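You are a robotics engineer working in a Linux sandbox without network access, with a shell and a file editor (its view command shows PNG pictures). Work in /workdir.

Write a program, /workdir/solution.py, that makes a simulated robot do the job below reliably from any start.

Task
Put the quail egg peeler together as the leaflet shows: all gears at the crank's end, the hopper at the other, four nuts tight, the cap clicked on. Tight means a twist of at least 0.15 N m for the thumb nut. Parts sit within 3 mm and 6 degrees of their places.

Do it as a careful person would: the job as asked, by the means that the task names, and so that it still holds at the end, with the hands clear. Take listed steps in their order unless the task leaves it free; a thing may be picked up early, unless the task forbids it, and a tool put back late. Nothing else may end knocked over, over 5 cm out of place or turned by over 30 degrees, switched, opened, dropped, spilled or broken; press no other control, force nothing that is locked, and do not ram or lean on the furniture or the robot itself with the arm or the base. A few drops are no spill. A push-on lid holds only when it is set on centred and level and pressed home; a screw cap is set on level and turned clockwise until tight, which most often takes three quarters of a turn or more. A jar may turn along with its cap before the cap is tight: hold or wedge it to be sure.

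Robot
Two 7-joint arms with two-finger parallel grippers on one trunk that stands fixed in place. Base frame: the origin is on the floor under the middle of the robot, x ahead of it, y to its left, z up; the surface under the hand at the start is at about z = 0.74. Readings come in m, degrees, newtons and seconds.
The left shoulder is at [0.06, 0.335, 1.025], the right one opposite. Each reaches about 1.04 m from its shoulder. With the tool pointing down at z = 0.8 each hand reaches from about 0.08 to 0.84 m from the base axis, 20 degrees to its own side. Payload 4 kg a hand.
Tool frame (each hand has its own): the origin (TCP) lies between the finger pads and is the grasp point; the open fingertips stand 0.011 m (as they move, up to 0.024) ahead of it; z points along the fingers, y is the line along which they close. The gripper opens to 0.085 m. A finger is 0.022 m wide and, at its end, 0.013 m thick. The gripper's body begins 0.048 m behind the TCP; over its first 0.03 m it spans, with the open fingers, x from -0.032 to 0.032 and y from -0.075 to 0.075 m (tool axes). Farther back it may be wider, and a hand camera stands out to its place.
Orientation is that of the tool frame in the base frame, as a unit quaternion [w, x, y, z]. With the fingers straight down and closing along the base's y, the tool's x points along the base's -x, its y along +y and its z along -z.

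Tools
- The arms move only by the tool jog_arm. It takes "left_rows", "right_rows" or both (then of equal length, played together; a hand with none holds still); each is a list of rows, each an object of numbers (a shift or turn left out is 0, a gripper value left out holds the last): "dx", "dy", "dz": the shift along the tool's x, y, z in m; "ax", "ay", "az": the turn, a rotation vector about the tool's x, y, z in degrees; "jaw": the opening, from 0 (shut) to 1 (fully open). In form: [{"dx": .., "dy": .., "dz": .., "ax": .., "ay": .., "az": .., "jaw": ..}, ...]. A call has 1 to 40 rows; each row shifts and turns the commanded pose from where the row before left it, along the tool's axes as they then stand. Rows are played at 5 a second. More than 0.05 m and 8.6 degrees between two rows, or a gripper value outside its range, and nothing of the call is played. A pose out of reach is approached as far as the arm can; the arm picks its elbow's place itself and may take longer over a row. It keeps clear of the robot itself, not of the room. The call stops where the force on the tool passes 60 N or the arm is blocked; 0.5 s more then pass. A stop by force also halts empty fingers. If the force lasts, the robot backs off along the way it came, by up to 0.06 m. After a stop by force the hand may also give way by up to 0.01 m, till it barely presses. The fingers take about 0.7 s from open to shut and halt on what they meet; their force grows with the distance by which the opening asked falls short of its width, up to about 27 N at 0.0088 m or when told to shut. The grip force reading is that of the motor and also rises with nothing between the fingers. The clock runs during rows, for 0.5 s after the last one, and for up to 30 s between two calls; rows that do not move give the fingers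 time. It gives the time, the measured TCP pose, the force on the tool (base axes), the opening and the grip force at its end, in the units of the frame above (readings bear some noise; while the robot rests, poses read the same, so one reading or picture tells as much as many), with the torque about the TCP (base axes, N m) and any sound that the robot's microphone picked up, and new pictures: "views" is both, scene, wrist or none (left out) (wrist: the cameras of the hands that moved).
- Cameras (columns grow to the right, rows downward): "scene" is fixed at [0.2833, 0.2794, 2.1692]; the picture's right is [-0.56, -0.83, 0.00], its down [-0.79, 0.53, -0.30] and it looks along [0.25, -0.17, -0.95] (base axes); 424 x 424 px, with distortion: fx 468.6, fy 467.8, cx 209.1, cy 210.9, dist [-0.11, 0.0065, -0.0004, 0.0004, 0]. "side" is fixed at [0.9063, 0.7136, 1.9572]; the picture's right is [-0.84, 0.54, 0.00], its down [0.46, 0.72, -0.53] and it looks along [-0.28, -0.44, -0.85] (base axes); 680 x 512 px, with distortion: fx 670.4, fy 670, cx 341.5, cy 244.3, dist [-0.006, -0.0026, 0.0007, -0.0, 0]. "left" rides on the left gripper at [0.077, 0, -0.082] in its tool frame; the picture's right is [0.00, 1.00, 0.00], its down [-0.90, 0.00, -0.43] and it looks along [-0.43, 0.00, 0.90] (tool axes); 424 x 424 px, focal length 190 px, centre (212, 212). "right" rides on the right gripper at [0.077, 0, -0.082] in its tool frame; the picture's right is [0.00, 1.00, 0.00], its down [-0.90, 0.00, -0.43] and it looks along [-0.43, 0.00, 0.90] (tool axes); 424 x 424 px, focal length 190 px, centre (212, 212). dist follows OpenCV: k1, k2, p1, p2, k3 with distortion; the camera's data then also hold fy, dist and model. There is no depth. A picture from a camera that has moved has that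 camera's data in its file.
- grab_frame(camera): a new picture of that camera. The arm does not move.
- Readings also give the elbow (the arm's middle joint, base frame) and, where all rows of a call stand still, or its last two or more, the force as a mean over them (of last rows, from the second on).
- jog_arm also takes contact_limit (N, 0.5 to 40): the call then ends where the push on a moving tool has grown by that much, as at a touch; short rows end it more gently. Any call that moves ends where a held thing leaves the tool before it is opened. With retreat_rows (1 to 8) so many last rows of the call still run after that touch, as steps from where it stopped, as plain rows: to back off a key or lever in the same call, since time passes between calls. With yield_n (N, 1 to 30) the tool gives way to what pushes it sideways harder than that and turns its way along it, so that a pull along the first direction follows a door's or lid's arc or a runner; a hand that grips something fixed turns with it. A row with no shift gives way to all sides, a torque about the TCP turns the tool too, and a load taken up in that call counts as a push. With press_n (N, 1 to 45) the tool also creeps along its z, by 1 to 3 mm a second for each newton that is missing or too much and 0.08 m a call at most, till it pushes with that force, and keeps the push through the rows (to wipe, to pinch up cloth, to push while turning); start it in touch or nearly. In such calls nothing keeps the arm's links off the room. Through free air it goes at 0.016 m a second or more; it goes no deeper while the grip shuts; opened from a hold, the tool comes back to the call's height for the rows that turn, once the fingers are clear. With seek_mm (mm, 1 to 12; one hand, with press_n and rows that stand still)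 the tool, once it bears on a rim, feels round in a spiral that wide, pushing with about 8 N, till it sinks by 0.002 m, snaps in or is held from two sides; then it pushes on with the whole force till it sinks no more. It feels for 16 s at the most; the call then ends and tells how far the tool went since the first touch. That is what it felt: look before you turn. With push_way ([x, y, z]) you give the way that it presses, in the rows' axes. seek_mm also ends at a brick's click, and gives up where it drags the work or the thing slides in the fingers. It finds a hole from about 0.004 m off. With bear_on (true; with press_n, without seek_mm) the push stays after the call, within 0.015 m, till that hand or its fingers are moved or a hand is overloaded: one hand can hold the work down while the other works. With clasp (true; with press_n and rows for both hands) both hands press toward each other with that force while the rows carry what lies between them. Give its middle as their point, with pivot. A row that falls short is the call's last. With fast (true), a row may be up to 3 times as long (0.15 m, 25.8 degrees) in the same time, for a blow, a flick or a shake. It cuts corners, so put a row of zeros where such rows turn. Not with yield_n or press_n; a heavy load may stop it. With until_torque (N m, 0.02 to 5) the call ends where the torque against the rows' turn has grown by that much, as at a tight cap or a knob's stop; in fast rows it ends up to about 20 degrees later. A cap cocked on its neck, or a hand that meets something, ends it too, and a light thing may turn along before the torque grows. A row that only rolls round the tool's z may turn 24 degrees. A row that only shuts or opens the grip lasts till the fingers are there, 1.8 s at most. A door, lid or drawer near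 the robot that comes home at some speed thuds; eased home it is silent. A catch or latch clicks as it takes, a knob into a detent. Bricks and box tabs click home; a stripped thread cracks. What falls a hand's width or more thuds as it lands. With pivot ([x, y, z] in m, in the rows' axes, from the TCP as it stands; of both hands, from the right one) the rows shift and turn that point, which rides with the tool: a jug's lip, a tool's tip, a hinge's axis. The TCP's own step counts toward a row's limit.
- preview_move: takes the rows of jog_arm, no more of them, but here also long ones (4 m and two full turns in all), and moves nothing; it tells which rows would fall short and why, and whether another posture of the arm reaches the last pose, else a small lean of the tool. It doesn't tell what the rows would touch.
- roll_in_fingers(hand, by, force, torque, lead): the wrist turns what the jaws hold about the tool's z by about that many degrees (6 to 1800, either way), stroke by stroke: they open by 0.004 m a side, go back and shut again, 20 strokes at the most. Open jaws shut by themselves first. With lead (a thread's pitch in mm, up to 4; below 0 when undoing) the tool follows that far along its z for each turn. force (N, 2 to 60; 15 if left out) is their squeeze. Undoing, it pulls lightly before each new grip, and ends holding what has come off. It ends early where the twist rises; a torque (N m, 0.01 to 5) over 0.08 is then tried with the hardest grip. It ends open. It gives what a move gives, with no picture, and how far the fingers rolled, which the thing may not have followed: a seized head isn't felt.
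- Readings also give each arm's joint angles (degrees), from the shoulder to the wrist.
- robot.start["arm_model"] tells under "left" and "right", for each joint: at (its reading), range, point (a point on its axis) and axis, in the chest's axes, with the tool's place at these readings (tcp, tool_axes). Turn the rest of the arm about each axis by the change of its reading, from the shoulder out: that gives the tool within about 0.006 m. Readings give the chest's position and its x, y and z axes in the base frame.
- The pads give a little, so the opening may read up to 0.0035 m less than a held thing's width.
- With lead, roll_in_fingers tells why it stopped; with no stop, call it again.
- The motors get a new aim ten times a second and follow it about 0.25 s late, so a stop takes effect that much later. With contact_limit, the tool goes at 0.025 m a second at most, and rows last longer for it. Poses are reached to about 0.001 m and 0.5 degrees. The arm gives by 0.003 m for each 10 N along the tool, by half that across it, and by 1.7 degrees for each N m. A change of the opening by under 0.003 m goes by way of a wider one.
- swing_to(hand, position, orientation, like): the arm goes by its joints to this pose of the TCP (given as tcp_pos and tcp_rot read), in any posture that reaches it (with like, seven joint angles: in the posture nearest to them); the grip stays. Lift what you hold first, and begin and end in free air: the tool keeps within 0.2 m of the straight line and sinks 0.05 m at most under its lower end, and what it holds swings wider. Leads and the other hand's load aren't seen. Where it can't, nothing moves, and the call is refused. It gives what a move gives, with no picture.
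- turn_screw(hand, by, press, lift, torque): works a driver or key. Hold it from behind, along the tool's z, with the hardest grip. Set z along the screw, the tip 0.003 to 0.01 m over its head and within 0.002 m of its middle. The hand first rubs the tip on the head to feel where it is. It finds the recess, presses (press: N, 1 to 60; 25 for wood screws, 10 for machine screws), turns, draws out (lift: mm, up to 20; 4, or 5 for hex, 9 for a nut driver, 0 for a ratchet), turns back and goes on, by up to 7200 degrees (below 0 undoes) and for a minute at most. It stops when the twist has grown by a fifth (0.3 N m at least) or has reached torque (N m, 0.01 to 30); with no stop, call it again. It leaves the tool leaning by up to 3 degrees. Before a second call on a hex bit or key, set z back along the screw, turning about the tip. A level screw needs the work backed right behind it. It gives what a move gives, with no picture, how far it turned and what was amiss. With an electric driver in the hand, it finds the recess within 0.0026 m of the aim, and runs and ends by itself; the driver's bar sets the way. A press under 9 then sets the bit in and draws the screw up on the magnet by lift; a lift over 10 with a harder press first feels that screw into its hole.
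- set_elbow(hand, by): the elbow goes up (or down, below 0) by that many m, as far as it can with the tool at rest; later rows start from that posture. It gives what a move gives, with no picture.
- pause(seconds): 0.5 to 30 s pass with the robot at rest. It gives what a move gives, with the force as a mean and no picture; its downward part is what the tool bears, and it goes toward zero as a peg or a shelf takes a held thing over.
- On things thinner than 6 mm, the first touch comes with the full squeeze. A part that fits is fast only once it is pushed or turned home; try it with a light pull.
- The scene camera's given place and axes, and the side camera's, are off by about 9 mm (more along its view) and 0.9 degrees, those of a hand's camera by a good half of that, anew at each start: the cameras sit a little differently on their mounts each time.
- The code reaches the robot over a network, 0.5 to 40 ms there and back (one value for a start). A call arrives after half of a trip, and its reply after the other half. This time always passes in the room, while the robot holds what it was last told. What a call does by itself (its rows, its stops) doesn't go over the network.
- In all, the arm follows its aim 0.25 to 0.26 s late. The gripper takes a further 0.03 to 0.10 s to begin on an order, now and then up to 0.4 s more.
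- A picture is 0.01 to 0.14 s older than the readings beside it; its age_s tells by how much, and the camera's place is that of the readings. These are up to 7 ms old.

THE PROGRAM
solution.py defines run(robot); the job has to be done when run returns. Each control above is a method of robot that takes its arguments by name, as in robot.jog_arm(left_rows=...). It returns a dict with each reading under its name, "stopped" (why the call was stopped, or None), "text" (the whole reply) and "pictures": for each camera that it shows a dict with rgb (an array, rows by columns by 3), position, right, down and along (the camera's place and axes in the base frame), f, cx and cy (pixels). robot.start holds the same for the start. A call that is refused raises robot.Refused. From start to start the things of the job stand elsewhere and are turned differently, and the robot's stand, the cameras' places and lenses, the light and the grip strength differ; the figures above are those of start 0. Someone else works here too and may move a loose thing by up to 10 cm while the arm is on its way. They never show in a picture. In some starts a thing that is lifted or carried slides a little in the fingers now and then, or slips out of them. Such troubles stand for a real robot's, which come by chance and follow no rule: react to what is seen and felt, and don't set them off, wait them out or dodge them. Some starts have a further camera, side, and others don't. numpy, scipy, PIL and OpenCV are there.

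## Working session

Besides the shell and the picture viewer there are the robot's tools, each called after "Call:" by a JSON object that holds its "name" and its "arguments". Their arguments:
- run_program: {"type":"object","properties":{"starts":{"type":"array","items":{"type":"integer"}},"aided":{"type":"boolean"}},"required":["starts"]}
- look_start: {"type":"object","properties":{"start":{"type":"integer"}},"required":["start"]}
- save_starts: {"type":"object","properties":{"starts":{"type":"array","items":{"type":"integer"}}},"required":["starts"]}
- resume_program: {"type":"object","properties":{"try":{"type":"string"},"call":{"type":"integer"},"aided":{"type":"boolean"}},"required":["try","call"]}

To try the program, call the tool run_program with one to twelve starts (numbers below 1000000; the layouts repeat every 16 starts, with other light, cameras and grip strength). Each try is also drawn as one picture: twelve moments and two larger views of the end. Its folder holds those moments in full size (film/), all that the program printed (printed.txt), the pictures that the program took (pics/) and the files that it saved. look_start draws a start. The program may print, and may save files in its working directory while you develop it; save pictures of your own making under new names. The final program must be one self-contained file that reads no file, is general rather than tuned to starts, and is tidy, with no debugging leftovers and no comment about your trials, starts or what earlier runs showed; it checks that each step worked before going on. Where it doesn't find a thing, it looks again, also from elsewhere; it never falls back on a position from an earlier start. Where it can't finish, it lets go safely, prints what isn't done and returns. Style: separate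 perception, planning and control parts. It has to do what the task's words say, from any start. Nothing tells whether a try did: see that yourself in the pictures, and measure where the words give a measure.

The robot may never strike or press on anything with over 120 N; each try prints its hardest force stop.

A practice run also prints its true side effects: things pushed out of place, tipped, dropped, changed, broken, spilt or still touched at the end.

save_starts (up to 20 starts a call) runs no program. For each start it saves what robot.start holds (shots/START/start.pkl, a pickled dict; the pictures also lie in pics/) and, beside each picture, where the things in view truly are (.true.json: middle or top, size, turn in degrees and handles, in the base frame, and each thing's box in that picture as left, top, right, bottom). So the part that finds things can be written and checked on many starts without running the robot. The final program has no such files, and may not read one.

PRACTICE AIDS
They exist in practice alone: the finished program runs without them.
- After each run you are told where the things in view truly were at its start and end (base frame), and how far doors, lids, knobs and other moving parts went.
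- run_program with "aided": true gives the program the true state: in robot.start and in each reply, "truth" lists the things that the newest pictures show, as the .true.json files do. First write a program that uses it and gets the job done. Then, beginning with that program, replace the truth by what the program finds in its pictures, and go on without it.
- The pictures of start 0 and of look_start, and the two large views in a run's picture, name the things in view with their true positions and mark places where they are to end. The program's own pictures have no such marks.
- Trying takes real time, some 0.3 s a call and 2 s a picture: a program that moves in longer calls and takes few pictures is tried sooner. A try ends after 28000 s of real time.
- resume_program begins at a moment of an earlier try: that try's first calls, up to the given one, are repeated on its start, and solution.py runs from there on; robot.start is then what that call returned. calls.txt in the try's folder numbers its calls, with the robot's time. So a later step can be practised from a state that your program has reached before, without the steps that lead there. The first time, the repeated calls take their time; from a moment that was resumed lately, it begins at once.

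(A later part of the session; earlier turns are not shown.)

View /workdir/v/a.png

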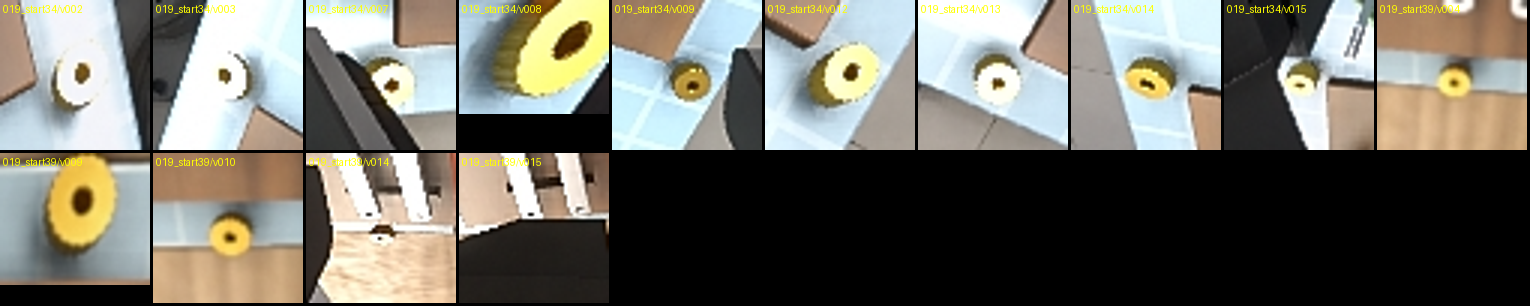

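```bash
cd /workdir && wc -l src/*.py && cat src/a_geometry.py src/b_shapes.py
```

```text
  262 src/a_geometry.py
  162 src/b_shapes.py
  222 src/c_vision.py
  286 src/d_search.py
   63 src/e_reach.py
  264 src/f_planner.py
  202 src/g_control.py
  470 src/h_job.py
 1931 total
"""Puts the quail egg peeler together in the order of its leaflet.

The file has five parts: geometry (poses and the shapes of the parts),
perception (fitting those shapes to the hand cameras' pictures), planning
(grips, reach and free room), control (moving the arms) and the job itself.
Lengths are in metres and angles in degrees; only the shapes are drawn in mm.
"""
import functools
import itertools
import math
from collections import namedtuple

import cv2
import numpy as np
from scipy.spatial.transform import Rotation

# =============================================================================
# Geometry
# =============================================================================

MM = 0.001
X, Y, Z = np.eye(3)
DOWN = np.diag([-1.0, 1.0, -1.0])


def unit(v):
    v = np.asarray(v, float)
    return v / np.maximum(np.linalg.norm(v, axis=-1, keepdims=True), 1e-12)


def turn(axis, degrees):
    """The rotation matrix about an axis."""
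    return cv2.Rodrigues(unit(axis) * math.radians(degrees))[0]


def rotvec(rot):
    """The rotation vector of a matrix, in degrees."""
    return Rotation.from_matrix(rot).as_rotvec(degrees=True)


def angle(a, b):
    return math.degrees(math.acos(np.clip(unit(a) @ unit(b), -1, 1)))


def align(a, b):
    """The least rotation that takes the direction a to b."""
    axis = np.cross(a, b)
    if np.linalg.norm(axis) < 1e-9:
        axis = np.cross(a, X if abs(unit(a)[0]) < 0.9 else Y)
    return turn(axis, angle(a, b))


def heading(v):
    return math.degrees(math.atan2(v[1], v[0]))


def by_score(option):
    return option[0]


def wrap(degrees):
    return (degrees + 180) % 360 - 180


class Pose:
    """A rigid transform."""

    def __init__(self, pos=(0, 0, 0), rot=None):
        self.pos = np.array(pos, float)
        self.rot = np.eye(3) if rot is None else np.array(rot, float)

    def __matmul__(self, other):
        return Pose(self.pos + self.rot @ other.pos, self.rot @ other.rot)

    def __call__(self, points):
        return np.asarray(points) @ self.rot.T + self.pos

    def inv(self):
        return Pose(-self.rot.T @ self.pos, self.rot.T)

    def shifted(self, by):
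        return Pose(self.pos + by, self.rot)

    def turned(self, rot, about=None):
        about = self.pos if about is None else about
        return Pose(about + rot @ (self.pos - about), rot @ self.rot)

    def toward(self, other, share):
        step = cv2.Rodrigues(np.radians(rotvec(self.rot.T @ other.rot)) * share)[0]
        return Pose(self.pos + (other.pos - self.pos) * share, self.rot @ step)

    def gap(self, other):
        """Distance and angle to another pose."""
        return (float(np.linalg.norm(other.pos - self.pos)),
                float(np.linalg.norm(rotvec(self.rot.T @ other.rot))))


def at(x=0.0, y=0.0, z=0.0, yaw=0.0):
    """A level pose, given in mm."""
    return Pose(np.array([x, y, z]) * MM, turn(Z, yaw))


class Shape:
    """A union of convex solids, with sample points on its edges and its skin."""

    def __init__(self):
        self.hulls, self.corners, self.hull_colour = [], [], []
        self.edges, self.limbs, self.skin = [], [], []

    def _solid(self, normals, points, corners, colour):
        normals = unit(normals)
        self.hulls.append(np.c_[normals, -(normals * points).sum(1) * MM])
        self.corners.append(np.array(corners) * MM)
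        self.hull_colour.append(colour)

    def _edge(self, point, tangent, n1, n2, bevel, colour):
        self.edges.append([*(point * MM), *tangent, *n1, *n2, bevel * MM, len(self.hulls) - 1, colour])

    def _line(self, a, b, n1, n2, bevel, colour):
        length = np.linalg.norm(b - a)
        count = round(length / (4 if length < 60 else 6))
        for t in (np.arange(count) + 0.5) / max(count, 1):
            self._edge(a + (b - a) * t, (b - a) / length, n1, n2, bevel, colour)

    def _face(self, corners, normal, colour):
        a, u, v = corners[0], corners[1] - corners[0], corners[-1] - corners[0]
        sides = np.linalg.norm(u), np.linalg.norm(v)
        if min(sides) >= 5:
            nu, nv = (max(1, round(s / max(7, math.sqrt(sides[0] * sides[1]) / 7))) for s in sides)
            for i, j in itertools.product(range(nu), range(nv)):
                self.skin.append([*((a + u * (i + 0.5) / nu + v * (j + 0.5) / nv) * MM), *normal, colour])

    def prism(self, outline, low, high, colour, axes=(X, Y, Z), bevel=0.4):
        """A convex, anticlockwise outline in the first two axes, drawn out along the third."""
        u, v, w = axes
        ring = np.array([a * u + b * v for a, b in outline])
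        after = np.roll(ring, -1, 0)
        sides = unit(np.cross(after - ring, np.cross(u, v)))
        self._solid(np.r_[sides, [w, -w]], np.r_[ring, [w * high, w * low]],
                    np.r_[ring + w * low, ring + w * high], colour)
        for a, b, side, before in zip(ring, after, sides, np.roll(sides, 1, 0)):
            self._line(a + w * high, b + w * high, side, w, bevel, colour)
            self._line(a + w * low, b + w * low, side, -w, bevel, colour)
            self._line(a + w * low, a + w * high, side, before, bevel, colour)
            self._face([a + w * low, b + w * low, a + w * high], side, colour)
        inner = np.array([[f([p[k] for p in outline]) for k in (0, 1)] for f in (min, max)])
        (a0, b0), (a1, b1) = inner
        for level, normal in ((high, w), (low, -w)):
            self._face([a * u + b * v + w * level for a, b in ((a0, b0), (a1, b0), (a0, b1))], normal, colour)

    def box(self, xs, ys, zs, colour, **style):
        (x0, x1), (y0, y1) = sorted(xs), sorted(ys)
        self.prism([(x0, y0), (x1, y0), (x1, y1), (x0, y1)], min(zs), max(zs), colour, **style)

    def _circle(self, centre, axis, radius, n1, n2, bevel, colour):
        """A round edge; its two normals are given as (outward, along the axis)."""
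        for out in self._spokes(axis, int(np.clip(radius * 2.4, 12, 40))):
            self._edge(centre + out * radius, np.cross(axis, out), out * n1[0] + axis * n1[1],
                       out * n2[0] + axis * n2[1], bevel, colour)

    @staticmethod
    def _spokes(axis, count):
        u = unit(np.cross(axis, Y))
        t = np.arange(count)[:, None] * 2 * math.pi / count
        return np.cos(t) * u + np.sin(t) * np.cross(axis, u)

    def round(self, radii, span, colour, centre=(0, 0, 0), axis=Z, bore=0.0, rims=(True, True), bevel=0.4):
        """A cylinder or a cone, with one or two radii, over a span of its axis."""
        (r0, r1), (h0, h1), centre = np.broadcast_to(radii, 2), span, np.array(centre, float)
        slope = (r1 - r0) / (h1 - h0)
        side, spokes = unit([1, -slope]), self._spokes(axis, 12)
        low, high = centre + axis * h0, centre + axis * h1
        self._solid(np.r_[spokes * side[0] + axis * side[1], [axis, -axis]],
                    np.r_[low + spokes * r0 * 0.96, [high, low]],
                    np.r_[low + spokes * r0, high + spokes * r1], colour)
        for end, radius, way, shown in ((low, r0, -1, rims[0]), (high, r1, 1, rims[1])):
            if shown:
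                self._circle(end, axis, radius, side, (0, way), bevel, colour)
                if bore:
                    self._circle(end, axis, bore, (0, way), (0, way), 0, colour)
                if radius - bore > 3.5:
                    self.skin += [[*((end + s * (radius + bore) / 2) * MM), *(axis * way), colour] for s in spokes]
        count = max(2, round((h1 - h0) / 4))
        for k in range(count):
            t = (k + 0.5) / count
            mid, radius = low + (high - low) * t, r0 + (r1 - r0) * t
            self.limbs.append([*(mid * MM), *axis, radius * MM, slope, len(self.hulls) - 1, colour])
            if radius > 5 and k % 2 == count // 2 % 2:
                self.skin += [[*((mid + s * radius) * MM), *(s * side[0] + axis * side[1]), colour] for s in spokes]

    def hole(self, centre, axis, radius, colour):
        self._circle(np.array(centre, float), axis, radius, (0, 1), (0, 1), 0, colour)

    def finish(self):
        """Freezes the shape and drops the samples that lie where two solids join."""
        self.planes = np.concatenate(self.hulls).astype(np.float32)
        self.firsts = np.cumsum([0] + [len(h) for h in self.hulls[:-1]])
        self.points = np.concatenate(self.corners)
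        self.low, self.high = self.points.min(0), self.points.max(0)
        self.middle = (self.low + self.high) / 2
        self.radius = float(np.linalg.norm(self.points - self.middle, axis=1).max())
        edges, skin, self.limbs = np.array(self.edges), np.array(self.skin), np.array(self.limbs).reshape(-1, 10)
        p, n1, n2 = edges[:, :3], edges[:, 6:9], edges[:, 9:12]
        joined = np.zeros(len(p), bool)
        for probe in (n1 - n2, n2 - n1, n1 + n2):
            inside = self.depths(p + unit(probe) * 0.4 * MM) < 0
            inside[np.arange(len(p)), edges[:, 13].astype(int)] = False
            joined |= (inside & (np.array(self.hull_colour) == edges[:, 14:15])).any(1)
        self.edges = edges[~joined]
        self.skin = skin[self.depths(skin[:, :3] + skin[:, 3:6] * MM).min(1) > 0]
        self.cloud = np.r_[self.points, self.edges[:, :3], self.skin[:, :3]]
        return self

    def depths(self, points):
        """How far each point lies outside each solid (below 0: inside)."""
        heights = points.astype(np.float32) @ self.planes[:, :3].T + self.planes[:, 3]
        return np.maximum.reduceat(heights, self.firsts, axis=1)

    def distance(self, points, limit):
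        """How near the nearest of some points comes to the shape, up to a limit."""
        points = points[((points > self.low - limit) & (points < self.high + limit)).all(1)]
        return float(self.depths(points).min(initial=limit))

    def blocks(self, points, eye):
        """Which of the sight lines from the points to the eye pass through the shape."""
        rays = eye - points
        share = np.clip(((self.middle - points) * rays).sum(1) / (rays * rays).sum(1), 0, 1)
        near = np.linalg.norm(points + rays * share[:, None] - self.middle, axis=1) < self.radius
        hidden = np.zeros(len(points), bool)
        if near.any():
            height = points[near].astype(np.float32) @ self.planes[:, :3].T + self.planes[:, 3]
            rise = rays[near].astype(np.float32) @ self.planes[:, :3].T
            cross = -height / np.where(np.abs(rise) < 1e-9, 1e-9, rise)
            enter = np.maximum.reduceat(np.where(rise < -1e-9, cross, 0), self.firsts, axis=1)
            leave = np.minimum.reduceat(np.where(rise < -1e-9, 1, cross), self.firsts, axis=1)
            hidden[near] = (np.maximum(enter, 0) < np.minimum(leave, 1)).any(1)
        return hidden

    def outline(self, eye):
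        """The edge samples that face an eye: points, tangents, outward ways, whether each is
        a silhouette, and the solids and colours they belong to."""
        e, m = self.edges, self.limbs
        p, t, n1, n2 = e[:, :3], e[:, 3:6], e[:, 6:9], e[:, 9:12]
        sight = unit(eye - p)
        f1, f2 = (n1 * sight).sum(1), (n2 * sight).sum(1)
        rim = np.minimum(f1, f2) < 0.03
        mid, across = unit(n1 + n2), unit(np.cross(t, sight))
        out = np.where(rim[:, None], across * np.sign((across * mid).sum(1))[:, None], mid)
        p = p + (out - mid / (mid * n1).sum(1)[:, None]) * e[:, 12:13]
        keep = (np.maximum(f1, f2) > 0.03) & (np.abs((t * sight).sum(1)) < 0.97)
        found = [(p[keep], t[keep], out[keep], rim[keep], e[keep, 13:15])]
        centre, axis, radius, slope = m[:, :3], m[:, 3:6], m[:, 6:7], m[:, 7:8]
        along = ((eye - centre) * axis).sum(1, keepdims=True)
        flat = eye - centre - along * axis
        cos = (radius + slope * along) / np.maximum(np.linalg.norm(flat, axis=1, keepdims=True), 1e-9)
        keep = np.abs(cos[:, 0]) < 0.85
        for way in (-1, 1):
            out = unit(flat) * cos + np.cross(axis, unit(flat)) * way * np.sqrt(np.clip(1 - cos ** 2, 0, 1))
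            found.append(((centre + out * radius)[keep], unit(axis + slope * out)[keep], out[keep],
                          np.ones(keep.sum(), bool), m[keep, 8:10]))
        return [np.concatenate(column) for column in zip(*found)]


GREEN, YELLOW, WHITE, ORANGE, STEEL, BRASS, CLEAR, BLUE, BLACK, RED, WOOD = range(11)
SIGNS = (-1, 1)
STUD_X, STUD_Y, STUD_TOP = 85.0, 68.0, 98.0
POST_X, POST_TOP, POST_FOOT = 124.0, 132.0, 60.0
FLOOR, RIM, RING_X = 10.0, 48.0, -40.0
TABLE, BOARD = 0.74, 0.008
RACK = {'roller': 0.0038, 'worm': 0.0038, 'bar': 0.008}  # how high over its board the rack holds them


def housing_shape():
    s = Shape()
    s.box((-110, 110), (-56, 56), (7, FLOOR), GREEN)
    for sx in SIGNS:
        s.box((-110, 110), (52 * sx, 55.8 * sx), (FLOOR, RIM), GREEN)
        s.box((106 * sx, 110 * sx), (-52, 52), (FLOOR, RIM), GREEN)
        s.box((-70, 70), (57.3 * sx, 61 * sx), (40, 54.5), GREEN)
        for sy in SIGNS:
            for rib in (76.5, 93.5):
                s.box(((rib - 2) * sx, (rib + 2) * sx), (46.2 * sy, 52 * sy), (FLOOR, RIM), GREEN)
            s.box((74 * sx, 96 * sx), (56 * sy, 78 * sy), (3.6, RIM), GREEN, bevel=3)
            s.round(12.9, (0, 3.6), BLACK, (STUD_X * sx, STUD_Y * sy, 0), rims=(True, False))
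            s.round(2.85, (RIM, STUD_TOP), STEEL, (STUD_X * sx, STUD_Y * sy, 0), rims=(False, True), bevel=1.8)
    s.box((110, 140), (-18, 18), (4, POST_FOOT), GREEN, bevel=3.5)
    s.round(3.9, (POST_FOOT, POST_TOP), STEEL, (POST_X, 0, 0), rims=(False, True), bevel=2.2)
    return s.finish()


def basket_shape():
    s = Shape()
    s.box((-73, 73), (-50.5, 50.5), (0, 3), YELLOW)
    for way in SIGNS:
        s.box((-73, 73), (47.7 * way, 50.5 * way), (3, 22), YELLOW)
        s.box((70.2 * way, 73 * way), (-47.7, 47.7), (3, 22), YELLOW)
    s.box((-25, 25), (-4.6, 4.6), (3, 34), YELLOW, bevel=1)
    return s.finish()


def plate_shape():
    s = Shape()
    s.box((-51.5, 51.5), (-6, 6), (0, 45.5), WHITE)
    s.box((-23.6, 23.6), (-6, 6), (45.5, 53.5), WHITE)
    for a, b, foot in ((-51.5, -30.4, 45.5), (-23.6, -3.4, 53.5), (3.4, 23.6, 53.5), (30.4, 51.5, 45.5)):
        left, right = (2 if abs(end) > 50 else 3 for end in (a, b))
        s.prism([(a, foot), (b, foot), (b, 66 - right), (b - right, 66), (a + left, 66), (a, 66 - left)],
                -6, 6, WHITE, axes=(X, Z, Y))
    return s.finish()


def shaft_shape(colour, radius):
    s = Shape()
    s.round(radius, (-76, 76), colour, axis=X, bevel=1)
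    s.round(3, (-96, -76), STEEL, axis=X, rims=(True, False))
    s.round(3, (76, 94), STEEL, axis=X, rims=(False, False))
    s.round(14.2, (94, 102), BLACK, axis=X)
    return s.finish()


def bar_shape():
    s = Shape()
    s.prism([(-74, -9), (74, -9), (78, -5), (78, 5), (74, 9), (-74, 9), (-78, 5), (-78, -5)], 0, 8, STEEL)
    for way in SIGNS:
        s.hole((STUD_Y * way, 0, 8), Z, 3.7, STEEL)
        s.hole((STUD_Y * way, 0, 0), -Z, 3.7, STEEL)
    return s.finish()


def nut_shape():
    s = Shape()
    s.round(6, (0, 4), BRASS, rims=(True, False))
    s.round(11.6, (4, 14), BRASS, bore=3.7)
    return s.finish()


def hood_shape():
    s = Shape()
    s.box((-73.5, 73.5), (-56, 56), (49.2, 52.2), CLEAR)
    for way in SIGNS:
        s.box((-73.5, 73.5), (52.7 * way, 56 * way), (0, 49.2), CLEAR)
    s.round(23, (52.2, 68), WHITE, (RING_X, 0, 0), bore=18.1)
    return s.finish()


def hopper_shape():
    s = Shape()
    s.round(17.1, (0, 15.5), BLUE, rims=(True, False))
    s.round((22, 29), (15.5, 36), BLUE, rims=(True, False))
    s.round(29, (36, 46.8), BLUE, bore=26, rims=(False, True))
    return s.finish()


def gear_shape():
    s = Shape()
    s.round(9.7, (0, 22), BLACK, bore=4.6, rims=(True, False))
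    s.round(25.8, (22, 27), BLACK)
    s.round(9.8, (27, 48), BLACK, bore=4.6, rims=(False, True))
    return s.finish()


def crank_shape():
    s = Shape()
    s.round(10.8, (0, 14), RED, bore=4.4)
    s.box((8, 60), (-6.7, 6.7), (0, 6), RED)
    s.round(8.8, (6, 35.5), RED, (52, 0, 0), rims=(False, True))
    s.round((8.8, 5), (35.5, 38), RED, (52, 0, 0), rims=(False, False))
    return s.finish()


def cap_shape():
    s = Shape()
    s.round(9, (0, 14.2), WHITE)
    s.hole((0, 0, 0), -Z, 4.4, WHITE)
    s.round((9, 5.1), (14.2, 17.2), WHITE, rims=(False, True))
    return s.finish()


def board_shape():
    s = Shape()
    s.box((-164, 164), (-124, 124), (0, BOARD / MM), WOOD)
    return s.finish()


CAMERA = Pose((0.077, 0, -0.082), turn(Y, -25.5) @ turn(Z, 90))


def finger_tip(width):
    """How far the fingertips stand ahead of the TCP at an opening."""
    return math.sqrt(0.0575 ** 2 - (width / 2 - 0.0057) ** 2) - 0.033


@functools.lru_cache(maxsize=None)
def gripper_shape(opening, margin=0, camera=False):
    """The gripper in its tool frame at an opening in mm, grown by a margin in mm."""
    s, half, tip, m = Shape(), opening / 2, finger_tip(opening * MM) / MM, margin

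    def link(a, b, radius, reach):
        ring = [(np.array(end) + (radius + m) * np.array([math.cos(t), math.sin(t)]))
                for end in (a, b) for t in np.arange(8) * math.pi / 4]
        s.prism(cv2.convexHull(np.float32(ring))[:, 0].astype(float), -reach - m, reach + m, BLACK, axes=(Y, Z, X))

    for way in SIGNS:
        s.box((-11 - m, 11 + m), (half * way, (half + 7 + m) * way), (tip - 38, tip + m), BLACK)
        s.box((-8 - m, 8 + m), (half * way, (half + 13 + m) * way), (tip - 45, tip - 1 + m), BLACK)
        inner, outer = ((half + 7.5) * way, tip - 44.5), ((half + 25.5) * way, tip - 51)
        link(inner, outer, 6.5, 13.5)
        link(inner, (13.2 * way, -77.5), 6, 19.5)
        link(outer, ((55 + half / 6) * way, -63.5 - half * 0.56), 6.5, 13.5)
    s.box((-32 - m, 32 + m), (-42 - m, 42 + m), (-140, -63 + m), BLACK)
    if camera:
        s.box((32, 100), (-45, 45), (-135, -65), BLACK)
    return s.finish()


SHAPES = {'housing': housing_shape(), 'basket': basket_shape(), 'plate': plate_shape(),
          'roller': shaft_shape(ORANGE, 10), 'worm': shaft_shape(WHITE, 10.5), 'bar': bar_shape(),
          'nut': nut_shape(), 'hood': hood_shape(), 'hopper': hopper_shape(), 'gear': gear_shape(),
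          'crank': crank_shape(), 'cap': cap_shape(), 'board': board_shape()}

# The axis about which a round part may be turned freely, and the parts that look the same half turned.
ROUND = {'roller': X, 'worm': X, 'nut': Z, 'hopper': Z, 'gear': Z, 'cap': Z}
TWO_WAY = ('basket', 'plate', 'bar', 'board')
```

```bash
cd /workdir && cat src/c_vision.py src/d_search.py
```

```text
# =============================================================================
# Perception
# =============================================================================

# The ranges of hue, saturation and value in which the parts' colours show.
PAINTS = {GREEN: ((68, 125), (0.18, 0.6), (0.15, 1)), YELLOW: ((37, 52), (0.48, 1), (0.3, 1)),
          WHITE: ((15, 70), (0, 0.26), (0.5, 1)), ORANGE: ((10, 18), (0.58, 1), (0.25, 1)),
          STEEL: ((-180, 180), (0, 0.15), (0.4, 1)), BRASS: ((36, 70), (0.1, 1), (0.28, 1)),
          BLUE: ((200, 235), (0.33, 1), (0.1, 0.8)), BLACK: ((-180, 180), (0, 0.3), (0, 0.52)),
          RED: ((-5, 13), (0.48, 1), (0.22, 1)), WOOD: ((15, 32), (0.33, 0.75), (0.15, 0.9))}


BALANCE = 0.7


class Body:
    """A thing of a known kind; its pose counts from the room, a hand or another body."""

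    def __init__(self, kind, pose, parent=None):
        self.kind, self.shape, self.pose, self.parent = kind, SHAPES[kind], pose, parent

    def place(self, tools=None):
        """The pose in the base frame, given the poses of the hands."""
        return self.frame(tools) @ self.pose

    def attach(self, parent, tools=None):
        """Gives the body another parent and leaves it where it is."""
        place, self.parent = self.place(tools), parent
        self.pose = self.frame(tools).inv() @ place

    def frame(self, tools=None):
        if self.parent is None:
            return Pose()
        return tools[self.parent] if isinstance(self.parent, str) else self.parent.place(tools)


class View:
    """A hand camera's picture, with the state of both hands when it was taken."""

    def __init__(self, picture, hand, tools, widths, mounts):
        self.hand, self.tools, self.mounts = hand, dict(tools), mounts
        self.image = cv2.GaussianBlur(picture['rgb'].astype(np.float32), (0, 0), 0.6)
        u, _, vt = np.linalg.svd(np.c_[picture['right'], picture['down'], picture['along']])
        self.given = Pose(picture['position'], u @ vt)
        self.focal, self.centre = picture['f'], np.array([picture['cx'], picture['cy']]) - 0.5
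        self.size = np.array(self.image.shape[1::-1])
        self.grippers = [(gripper_shape(round(widths[h] / MM), 1), tools[h]) for h in tools]
        self.layers = {}

    @property
    def camera(self):
        return self.given @ self.mounts[self.hand]

    def project(self, points):
        """Pixels and depths of points of the base frame."""
        camera = self.camera
        local = (points - camera.pos) @ camera.rot
        depth = np.maximum(local[..., 2], 1e-3)
        return local[..., :2] / depth[..., None] * self.focal + self.centre, depth

    def rays(self, pixels):
        flat = (np.asarray(pixels, float) - self.centre) / self.focal
        return unit(np.concatenate([flat, np.ones(flat.shape[:-1] + (1,))], -1) @ self.camera.rot.T)

    def sees(self, points, bodies):
        """Which points lie in the picture with neither a body nor a gripper before them."""
        pixels, depth = self.project(points)
        seen = (depth > 0.02) & (pixels > 3).all(1) & (pixels < self.size - 4).all(1)
        eye = self.camera.pos
        for shape, pose in self.grippers + [(b.shape, b.place(self.tools)) for b in bodies]:
            back = pose.inv()
            seen[seen] = ~shape.blocks(back(points[seen]), back(eye))
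        return seen

    def read(self, layer, pixels):
        """The values of a picture-sized layer at pixels given as rows by columns by 2."""
        return cv2.remap(layer, pixels.astype(np.float32), None, cv2.INTER_LINEAR, borderMode=cv2.BORDER_REPLICATE)

    def paint(self, colour):
        """A layer that tells how well each pixel goes with a colour, from 0 to 1."""
        if colour not in self.layers:
            hue, sat, value = np.moveaxis(cv2.cvtColor(self.image / 255, cv2.COLOR_RGB2HSV), 2, 0)
            hues, sats, values = PAINTS[colour]
            off = [(np.abs(wrap(hue - np.mean(hues))) - np.ptp(hues) / 2) * np.maximum(sat - 0.06, 0) / 2.5,
                   np.maximum(sats[0] - sat, sat - sats[1]) / 0.06,
                   np.maximum(values[0] - value, value - values[1]) / 0.08]
            self.layers[colour] = np.exp(-sum(np.maximum(o, 0) ** 2 for o in off) / 2).astype(np.float32)
        return self.layers[colour]

    def ridges(self, reach):
        """Eight layers that tell how clear an edge of each direction is within reach pixels."""
        if ('ridges', reach) not in self.layers:
            gx, gy = (cv2.Sobel(self.image, cv2.CV_32F, *order) / 8 for order in ((1, 0), (0, 1)))
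            total, layers = (gx * gx + gy * gy).sum(2) + 1e-3, []
            for t in np.arange(8) * math.pi / 8:
                energy = ((gx * math.cos(t) + gy * math.sin(t)) ** 2).sum(2)
                clear = np.minimum(np.sqrt(energy) / 9, 1) * (energy / total) ** 3
                layers.append(sum(cv2.dilate(clear, np.ones((2 * r + 1, 2 * r + 1))) for r in (reach // 2, reach)) / 2)
            self.layers['ridges', reach] = np.array(layers)
        return self.layers['ridges', reach]

    def skin(self, body, others):
        """The skin samples of a body that the view shows: points in the body's frame, and colours."""
        pose, skin = body.place(self.tools), body.shape.skin
        eye = pose.inv()(self.camera.pos)
        skin = skin[((unit(eye - skin[:, :3]) * skin[:, 3:6]).sum(1) > 0.25) & (skin[:, 6] != CLEAR)]
        skin = skin[self.sees(pose(skin[:, :3] + skin[:, 3:6] * MM), [body] + [b for b in others if b is not body])]
        return skin[:, :3], skin[:, 6].astype(int)


class Trace:
    """The edge samples of one body that one view shows, and the picture's edges near them."""

    def __init__(self, view, body, others):
        self.view, self.body = view, body
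        pose = body.place(view.tools)
        points, tangents, out, rim, owner = body.shape.outline(pose.inv()(view.camera.pos))
        seen = view.sees(pose(points + out * 1.3 * MM), [body])
        lifted = pose(points[seen] + out[seen] * 0.5 * MM) + Z * 1.5 * MM  # off whatever the body stands on
        seen[seen] = view.sees(lifted, [b for b in others if b is not body])
        self.share = seen.mean() if len(seen) else 0.0
        self.points, self.tangents, self.out = points[seen], tangents[seen], out[seen]
        self.rim, self.solid, self.colour = rim[seen], owner[seen, 0].astype(int), owner[seen, 1].astype(int)

    def __len__(self):
        return len(self.points)

    def lay(self):
        """The samples' pixels, and their normals in the picture, pointing off the body."""
        pose = self.body.place(self.view.tools)
        pixels, ahead, aside = (self.view.project(pose(self.points + step * 1e-4))[0]
                                for step in (0, self.tangents, self.out))
        normals = unit((ahead - pixels)[:, ::-1] * [1, -1])
        return pixels, normals * np.where(((aside - pixels) * normals).sum(1) < 0, -1, 1)[:, None]

    def weights(self):
        """How much each sample tells: a silhouette more than a fold, a rare direction more than a common one."""
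        normals, plain = self.lay()[1], np.where(self.rim, 1, 0.4)
        weights = plain / (np.exp((normals @ normals.T - 1) * 12) @ plain + 1) ** BALANCE
        return weights * plain.sum() / weights.sum()

    def search(self, reach):
        """Finds the three best colour steps across each sample, up to reach pixels away."""
        self.pixels, self.normals = self.lay()
        steps = np.arange(-reach - 1, reach + 1.01, 0.5)
        line = self.pixels[:, None] + self.normals[:, None] * steps[:, None]
        along = (self.normals[:, ::-1] * [1, -1])[:, None]
        profile = sum(self.view.read(self.view.image, line + along * k) for k in (-1, 0, 1)) / 3
        slope = np.linalg.norm(profile[:, 2:] - profile[:, :-2], axis=2)
        before, here, after = slope[:, :-2], slope[:, 1:-1], slope[:, 2:]
        strength = np.where((here > before) & (here >= after) & (here > 4), here, 0)
        offset = steps[2:-2] + 0.25 * (after - before) / np.maximum(2 * here - before - after, 1e-6)
        best = np.argsort(-strength, axis=1)[:, :3]
        self.offsets = np.take_along_axis(offset, best, 1)
        strength = np.take_along_axis(strength, best, 1)
        self.strengths = np.minimum(strength / 20, 1) * np.sqrt(strength / np.maximum(strength[:, :1], 1e-6))

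    def errors(self, scale):
        """Each sample's distance to its likeliest edge, its weight, and its place as the camera has it."""
        camera = self.view.camera
        local = (self.body.place(self.view.tools)(self.points) - camera.pos) @ camera.rot
        pixels = local[:, :2] / local[:, 2:] * self.view.focal + self.view.centre
        misses = self.offsets - ((pixels - self.pixels) * self.normals).sum(1)[:, None]
        weights = self.strengths / (1 + (misses / scale) ** 2) ** 2
        rows, best = np.arange(len(self)), weights.argmax(1)
        return misses[rows, best], weights[rows, best] * np.where(self.rim, 1, 0.5), local


def fit(views, bodies, slack, others=(), reaches=(5, 3, 2), mount_slack=None):
    """Moves the bodies till their edges lie on those of the pictures.

    slack gives, for each body, how far it may shift (mm) and turn (degrees) about the axes of
    its frame. With mount_slack the cameras' places on their mounts are fitted as well.
    """
    hands = sorted({v.hand for v in views}) if mount_slack else []
    mounts = views[0].mounts
    scales = np.repeat([MM, math.radians(1)], 3)
    prior = np.concatenate([1 / (np.array(s) * scales) ** 2 for s in list(slack) + [mount_slack] * len(hands)])
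    gone = np.zeros(len(prior))
    scene = list(bodies) + [b for b in others if b not in bodies]
    for reach in reaches:
        traces = [(k, Trace(v, b, scene)) for k, b in enumerate(bodies) for v in views]
        traces = [(k, t) for k, t in traces if len(t)]
        for _, trace in traces:
            trace.search(reach)
        for scale in np.array([1, 0.7, 0.5, 0.4, 0.35]) * reach:
            normal, pull = np.diag(prior), -prior * gone
            for k, trace in traces:
                view, body = trace.view, trace.body
                miss, weight, local = trace.errors(scale)
                rate = np.c_[trace.normals, -(trace.normals * local[:, :2]).sum(1) / local[:, 2]]
                rate *= view.focal / local[:, 2:]
                shift = rate @ view.camera.rot.T @ body.frame(view.tools).rot
                lever = (trace.points - body.shape.middle) @ body.pose.rot.T
                rows, columns = np.c_[shift, np.cross(lever, shift)], np.arange(6) + 6 * k
                if hands:
                    rows = np.c_[rows, -rate, -np.cross(local, rate)]
                    columns = np.r_[columns, np.arange(6) + 6 * (len(bodies) + hands.index(view.hand))]
                normal[np.ix_(columns, columns)] += rows.T @ (rows * weight[:, None])
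                pull[columns] += rows.T @ (weight * miss)
            step = np.linalg.solve(normal, pull)
            gone += step
            step = step.reshape(-1, 6)
            for body, move in zip(bodies, step):
                spin = cv2.Rodrigues(move[3:])[0]
                body.pose = body.pose.turned(spin, body.pose(body.shape.middle)).shifted(move[:3])
            for hand, move in zip(hands, step[len(bodies):]):
                mounts[hand] = mounts[hand] @ Pose(move[:3], cv2.Rodrigues(move[3:])[0])


def support(views, body, others=()):
    """The share of the body's visible outline that lies on edges, and the number of samples."""
    hits = count = 0
    for view in views:
        trace = Trace(view, body, others)
        if len(trace):
            trace.search(2)
            weight = trace.weights()
            hits += weight @ (np.minimum(trace.strengths * 2, 1) * np.exp(-trace.offsets ** 2 / 2)).max(1)
            count += weight.sum()
    return hits / max(count, 1), count


def colouring(views, body, others=()):
    """The share of the body's visible skin that has its colour; small patches count for more."""
    shares = {}
    for view in views:
        points, colours = view.skin(body, others)
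        pixels = view.project(body.place(view.tools)(points))[0]
        for colour in set(colours):
            spots = pixels[None, colours == colour]
            glare = (view.read(view.image, spots)[0].min(1) > 225) * (0.8 if colour == BRASS else 0.5)
            shares.setdefault(colour, []).extend(np.maximum(view.read(view.paint(colour), spots)[0], glare))
    weights = [len(s) ** 0.5 for s in shares.values()]
    return (0.5 + sum(np.mean(s) * w for s, w in zip(shares.values(), weights))) / (1 + sum(weights))


def likeness(views, body, others=()):
    """How much the pictures look like the body at its place, from 0 to 1."""
    share, count = support(views, body, others)
    few = 0.03 * (len(body.shape.edges) + 2 * len(body.shape.limbs))
    share /= 0.88 if body.kind == 'worm' else 1  # its thread makes its outline wavy
    return share * count / (count + few) * min(0.3 + 0.85 * colouring(views, body, others), 1)


def refit(views, body, others, slack, wide_slack=None, moves=(), margin=0.05):
    """Fits a body near its pose and, if that is not convincing, more freely and from the other
    poses to which some moves lead; these must be better by a margin. Returns its likeness."""
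    before = body.pose
    fit(views, [body], [slack], others)
    best = likeness(views, body, others), body.pose
    if wide_slack and best[0] < 0.8:
        bar = best[0] + margin
        for move in [Pose(), *moves]:
            body.pose = before.turned(move.rot, before(body.shape.middle)).shifted(move.pos)
            fit(views, [body], [wide_slack], others, reaches=(8, 5, 3, 2))
            rating = likeness(views, body, others)
            if rating > bar:
                bar, best = rating, (rating, body.pose)
            if rating > 0.82:
                break
    rating, body.pose = best
    return rating


def calibrate(views, housing):
    """Fits the housing and the mount of the camera that took some views of it, beginning at several
    depths of the mount. Returns how well the worst of the views then agrees."""
    hand, mounts, start = views[0].hand, views[0].mounts, housing.pose
    best = 0.0, start, Pose()
    for depth in (0, -10, 10):
        housing.pose, mounts[hand] = start, at(z=depth)
        for reaches in ((10, 7, 5, 3), (7, 5, 3, 2), (3, 2, 2)):
            fit(views, [housing], [(5, 5, 1, 0.3, 0.3, 2)], reaches=reaches, mount_slack=(5, 5, 8, 0.6, 0.6, 0.4))
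        best = max(best, (min(support([v], housing)[0] for v in views), housing.pose, mounts[hand]), key=by_score)
        if best[0] > 0.78:
            break
    agreement, housing.pose, mounts[hand] = best
    return agreement


def resting(kind, down, ground):
    """The pose of a thing that lies on the ground with one of its own directions pointing down."""
    rot = align(down, -Z)
    return Pose(Z * (ground - (SHAPES[kind].points @ rot[2]).min()), rot)


def is_level(body):
    return angle(body.pose.rot[:, 2], Z) < 1.5


def level(views, body, scene):
    """Sets a body level, and on its ground if that is near, unless the pictures speak against it."""
    if ROUND.get(body.kind) is X:
        axis = body.pose.rot[:, 0]
        across = unit(np.cross(Z, axis))
        body.pose = Pose(body.pose.pos, np.c_[axis, across, np.cross(axis, across)])
    others, free, middle = scene.bodies(), body.pose, body.pose(body.shape.middle)
    if angle(free.rot[:, 2], Z) < 12:
        rating, edge = likeness(views, body, others), scene.off_boards(middle)
        body.pose = free.turned(align(free.rot[:, 2], Z), middle)
        heights = [BOARD + RACK.get(body.kind, 0), BOARD] * int(edge < 0.01) + [0] * int(edge > -0.01)
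        drops = [TABLE + height - body.pose(body.shape.points)[:, 2].min() for height in heights]
        drop = drops[0] if edge < -0.01 and drops[0] > -0.006 else min(drops, key=abs)
        grounded = -0.006 < drop < 0.012
        body.pose = body.pose.shifted(Z * drop * grounded)
        fit(views, [body], [(3, 3, 0.01 if grounded else 2, 0.001, 0.001, 3)], others)
        if likeness(views, body, others) < rating - (0.03 if abs(edge) < 0.6 * body.shape.radius else 0.12):
            body.pose = free
    drop = min((TABLE + height - body.pose(body.shape.points)[:, 2].min() for height in (0, BOARD)), key=abs)
    if not is_level(body) and abs(drop) < 0.004:
        sight = middle - views[-1].camera.pos
        body.pose = body.pose.shifted(sight * drop / sight[2])


def spread(items, count):
    """The indices of at most so many items, evenly spaced."""
    return np.linspace(0, len(items) - 1, min(count, len(items))).astype(int)


def edge_scores(trace, shifts, reach):
    """How well a trace lies on the picture's edges, within reach pixels, for each of some shifts of its body."""
    view, chosen = trace.view, spread(trace, 90)
    normals, weight = trace.lay()[1][chosen], trace.weights()[chosen]
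    way = np.round(np.arctan2(normals[:, 1], normals[:, 0]) * 8 / math.pi).astype(int) % 8
    points = shifts[:, None] + trace.body.pose(trace.points[chosen])
    column, row = np.moveaxis(np.round(view.project(points)[0]).clip(0, view.size - 1).astype(int), 2, 0)
    return view.ridges(reach)[way, row, column] @ weight / weight.sum()


def chase(views, body, others):
    """Finds a body that has been shifted over the table, and perhaps turned. Returns its likeness."""
    start, shifts, options = body.pose, np.mgrid[-0.12:0.121:0.003, -0.12:0.121:0.003, :1].reshape(3, -1).T, []
    for yaw in range(-24, 25, 4):
        body.pose = start.turned(turn(Z, yaw))
        traces = [Trace(view, body, others) for view in views]
        scores = sum((edge_scores(trace, shifts, 2) for trace in traces if len(trace)), np.zeros(len(shifts)))
        for _ in range(3):
            options.append((scores.max(), body.pose.shifted(shifts[scores.argmax()])))
            scores[np.linalg.norm(shifts - shifts[scores.argmax()], axis=1) < 0.012] = 0
    best = 0.0, start
    for _, body.pose in sorted(options, key=lambda option: -option[0])[:14]:
        fit(views, [body], [(8, 8, 0.3, 0.05, 0.05, 6)], others, reaches=(8, 5, 3, 2))
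        best = max(best, (likeness(views, body, others), body.pose), key=by_score)
    rating, body.pose = best
    return rating


def scan(view, kind, rest, allowed, others, block=40, budget=100):
    """Slides and turns a resting thing through a view. Returns scores with their poses."""
    shape, eye = SHAPES[kind], view.camera.pos
    skin = shape.skin[shape.skin[:, 6] != CLEAR]
    colour = np.bincount(skin[:, 6].astype(int)).argmax()
    skin = skin[skin[:, 6] == colour]
    rank = np.linalg.norm(skin[:, :3] - skin[:, :3].mean(0), axis=1) - 0.05 * skin[:, 3:6] @ rest.rot[2]
    anchor = rest(skin[rank.argmin(), :3])
    size = shape.radius * view.focal / max(eye[2] - anchor[2], 0.05)
    step, paint = int(np.clip(size / 16, 1.5, 6) + 0.5), view.paint(colour)
    upright = abs(rest.rot[2, 2]) > 0.99
    span = 1 if upright and ROUND.get(kind) is Z else 180 if upright and kind in TWO_WAY else 360
    yaws = np.arange(0, span, np.clip(110 * step / size, 5, 30))

    pixels = np.mgrid[:view.size[0]:step, :view.size[1]:step].reshape(2, -1).T
    pixels = pixels[cv2.dilate(paint, np.ones((3, 3)))[pixels[:, 1], pixels[:, 0]] > 0.6]
    rays = view.rays(pixels)
    spots = eye + rays * (anchor[2] - eye[2]) / np.minimum(rays[:, 2:], -1e-3)
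    keep = (rays[:, 2] < -0.45) & allowed(spots)
    keep[keep] = view.sees(spots[keep], [b for b in others if b.kind not in ('board', 'hood')])
    cells, spots = pixels[keep] // block @ [1, 100], spots[keep]
    inner = rest(skin[spread(skin, 20), :3]) - anchor
    ways = np.array([turn(Z, t) @ X for t in range(0, 360, 30)])
    outer = (rest(shape.points) - anchor)[(rest(shape.points) @ ways.T).argmax(0)] + ways * 0.008
    outer = np.r_[outer, (outer + np.roll(outer, 1, 0)) / 2] * [1, 1, 0]

    def tints(places, probes):
        return view.read(paint, view.project(places[:, None] + probes)[0]).mean(1)

    options = []
    for cell, yaw in itertools.product(np.unique(cells), yaws):
        places, spin = spots[cells == cell], turn(Z, yaw)
        some = places[spread(places, 90)]
        options.append(((tints(some, inner @ spin.T) - 0.5 * tints(some, outer @ spin.T)).max(), places, spin))
    found = []
    for _, places, spin in sorted(options, key=lambda o: -o[0])[:budget]:
        tint = tints(places, inner @ spin.T)
        places, tint = places[tint > 0.45], tint[tint > 0.45]
        if not len(places):
            continue
        middle = places.mean(0)
        trace = Trace(view, Body(kind, Pose(middle - spin @ (anchor - rest.pos), spin @ rest.rot)), ())
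        if len(trace) < 8:
            continue
        scores = edge_scores(trace, places - middle, step) * np.sqrt(tint) * trace.share ** 0.3
        found.append((scores.max(), trace.body.pose.shifted(places[scores.argmax()] - middle)))
    return found


def alike(kind, a, b, distance, degrees):
    """Whether two poses of a kind of thing look the same, within some bounds."""
    middle, axis = SHAPES[kind].middle, ROUND.get(kind)
    if axis is not None:
        turned = angle(a.rot @ axis, b.rot @ axis)
    else:
        turned = min(a.gap(b @ at(yaw=yaw))[1] for yaw in ((0, 180) if kind in TWO_WAY else (0,)))
    return np.linalg.norm(a(middle) - b(middle)) < distance and turned < degrees


def overlaps(body, others):
    """Whether the body would share its room with another one."""
    points = body.place()(body.shape.skin[:, :3] - body.shape.skin[:, 3:6] * 2 * MM)
    for other in others:
        if other is not body and other.kind != 'board' and not isinstance(other.parent, str):
            inside = other.shape.depths(other.place().inv()(points)).min(1) < 0
            if inside.mean() > 0.12:
                return True
    return False


def search(views, kind, allowed, others, downs=(-Z,), count=1, witnesses=()):
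    """The bodies of a kind that the views show where allowed, best first, each with its likeness.
    The witnesses are further views in which they are fitted and judged."""
    ground, slack = (TABLE, (8, 8, 3, 1, 1, 6)) if kind == 'housing' else (TABLE + BOARD, (6, 6, 5, 3, 3, 6))
    guesses = []
    for view, down in itertools.product(views, downs):
        taken = []
        for score, pose in sorted(scan(view, kind, resting(kind, down, ground), allowed, others), key=lambda f: -f[0]):
            if len(taken) < count + 2 and not any(alike(kind, pose, p, 0.012, 15) for _, p in taken):
                taken.append((score, pose))
        guesses += taken
    rated, views = [], list(views) + list(witnesses)
    for _, pose in sorted(guesses, key=lambda g: -g[0])[:6 + 4 * count]:
        if not any(alike(kind, pose, b.pose, 0.008, 8) and rating > 0.6 for rating, b in rated):
            body = Body(kind, pose)
            fit(views, [body], [slack], others, reaches=(8, 5, 3, 2))
            rated.append((likeness(views, body, others), body))
    best = []
    for rating, body in sorted(rated, key=lambda r: -r[0]):
        taken = [b for _, b in best]
        if not overlaps(body, list(others) + taken) and not any(alike(kind, body.pose, b.pose, 0.015, 181) for b in taken):
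            best.append((rating, body))
    return best


def find_boards(views, cell=0.004):
    """The two boards: oblongs of their size with wood inside and none around them."""
    x, y = np.meshgrid(np.arange(0.15, 1.05, cell), np.arange(-0.7, 0.8, cell))
    grid = np.stack([x, y, np.full(x.shape, TABLE + BOARD)], -1)
    wood = np.zeros(x.shape, np.float32)
    for view in views:
        pixels = view.project(grid)[0]
        seen = ((pixels > 0) & (pixels < view.size - 1)).all(2) & (view.rays(pixels)[..., 2] < -0.5)
        wood = np.maximum(wood, view.read(view.paint(WOOD), pixels) * seen)
    u, v = np.mgrid[-60:61, -60:61][::-1] * cell
    scores, yaws = [], range(-90, 90, 2)
    for yaw in yaws:
        local = np.stack([u, v, 0 * u], -1) @ turn(Z, yaw)
        beyond = (np.abs(local) - SHAPES['board'].high)[..., :2].max(2)
        inside, border, around = beyond < 0, (beyond < 0) & (beyond > -0.02), (beyond > 0.002) & (beyond < 0.02)
        kernel = inside / inside.sum() + border / border.sum() - 3 * around / around.sum()
        scores.append(cv2.filter2D(wood, -1, kernel.astype(np.float32), borderType=cv2.BORDER_CONSTANT))
    scores, boards = np.array(scores), []
    while len(boards) < 2 and scores.max() > 0.4:
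        k, row, column = np.unravel_index(scores.argmax(), scores.shape)
        boards.append(Body('board', Pose((x[row, column], y[row, column], TABLE), turn(Z, yaws[k]))))
        scores[:, np.hypot(x - x[row, column], y - y[row, column]) < 0.3] = 0
    return boards


def outline_of(*placed):
    """The convex outline, seen from above, of some shapes with their poses."""
    return cv2.convexHull(np.float32(np.concatenate([pose(shape.points)[:, :2] for shape, pose in placed])))[:, 0]


def beyond(outline, points):
    """How far points lie outside a convex outline (below 0: inside)."""
    normals = unit((np.roll(outline, -1, 0) - outline)[:, ::-1] * [1, -1])
    normals *= np.sign(((outline - outline.mean(0)) * normals).sum(1))[:, None]
    return (np.asarray(points)[..., :2] @ normals.T - (outline * normals).sum(1)).max(-1)


class Scene:
    """What is known of the things on the table."""

    def __init__(self):
        self.housing, self.boards, self.rack, self.parts, self.bench = None, [], None, [], None

    def bodies(self, *without):
        return [b for b in [self.housing] + self.boards + self.parts if b is not None and b not in without]

    def standing(self, *without):
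        """The bodies that are not in a hand."""
        return [b for b in self.bodies(*without) if not isinstance(b.parent, str)]

    def loose(self, kind=None):
        return [b for b in self.parts if b.parent is None and kind in (None, b.kind)]

    def fitted(self, kind):
        return [b for b in self.parts if b.parent is self.housing and b.kind == kind]

    def off_boards(self, point):
        """How far a point lies outside the nearer board (below 0: over it)."""
        return min(beyond(outline_of((b.shape, b.pose)), point) for b in self.boards)

    def mark_bench(self):
        """Outlines the stretch of the table that is sure to be there, since things stand on it."""
        points = [b.pose(b.shape.points) for b in self.boards] + [b.pose([b.shape.middle]) for b in self.parts]
        self.bench = cv2.convexHull(np.float32(np.concatenate(points)[:, :2]))[:, 0]
```

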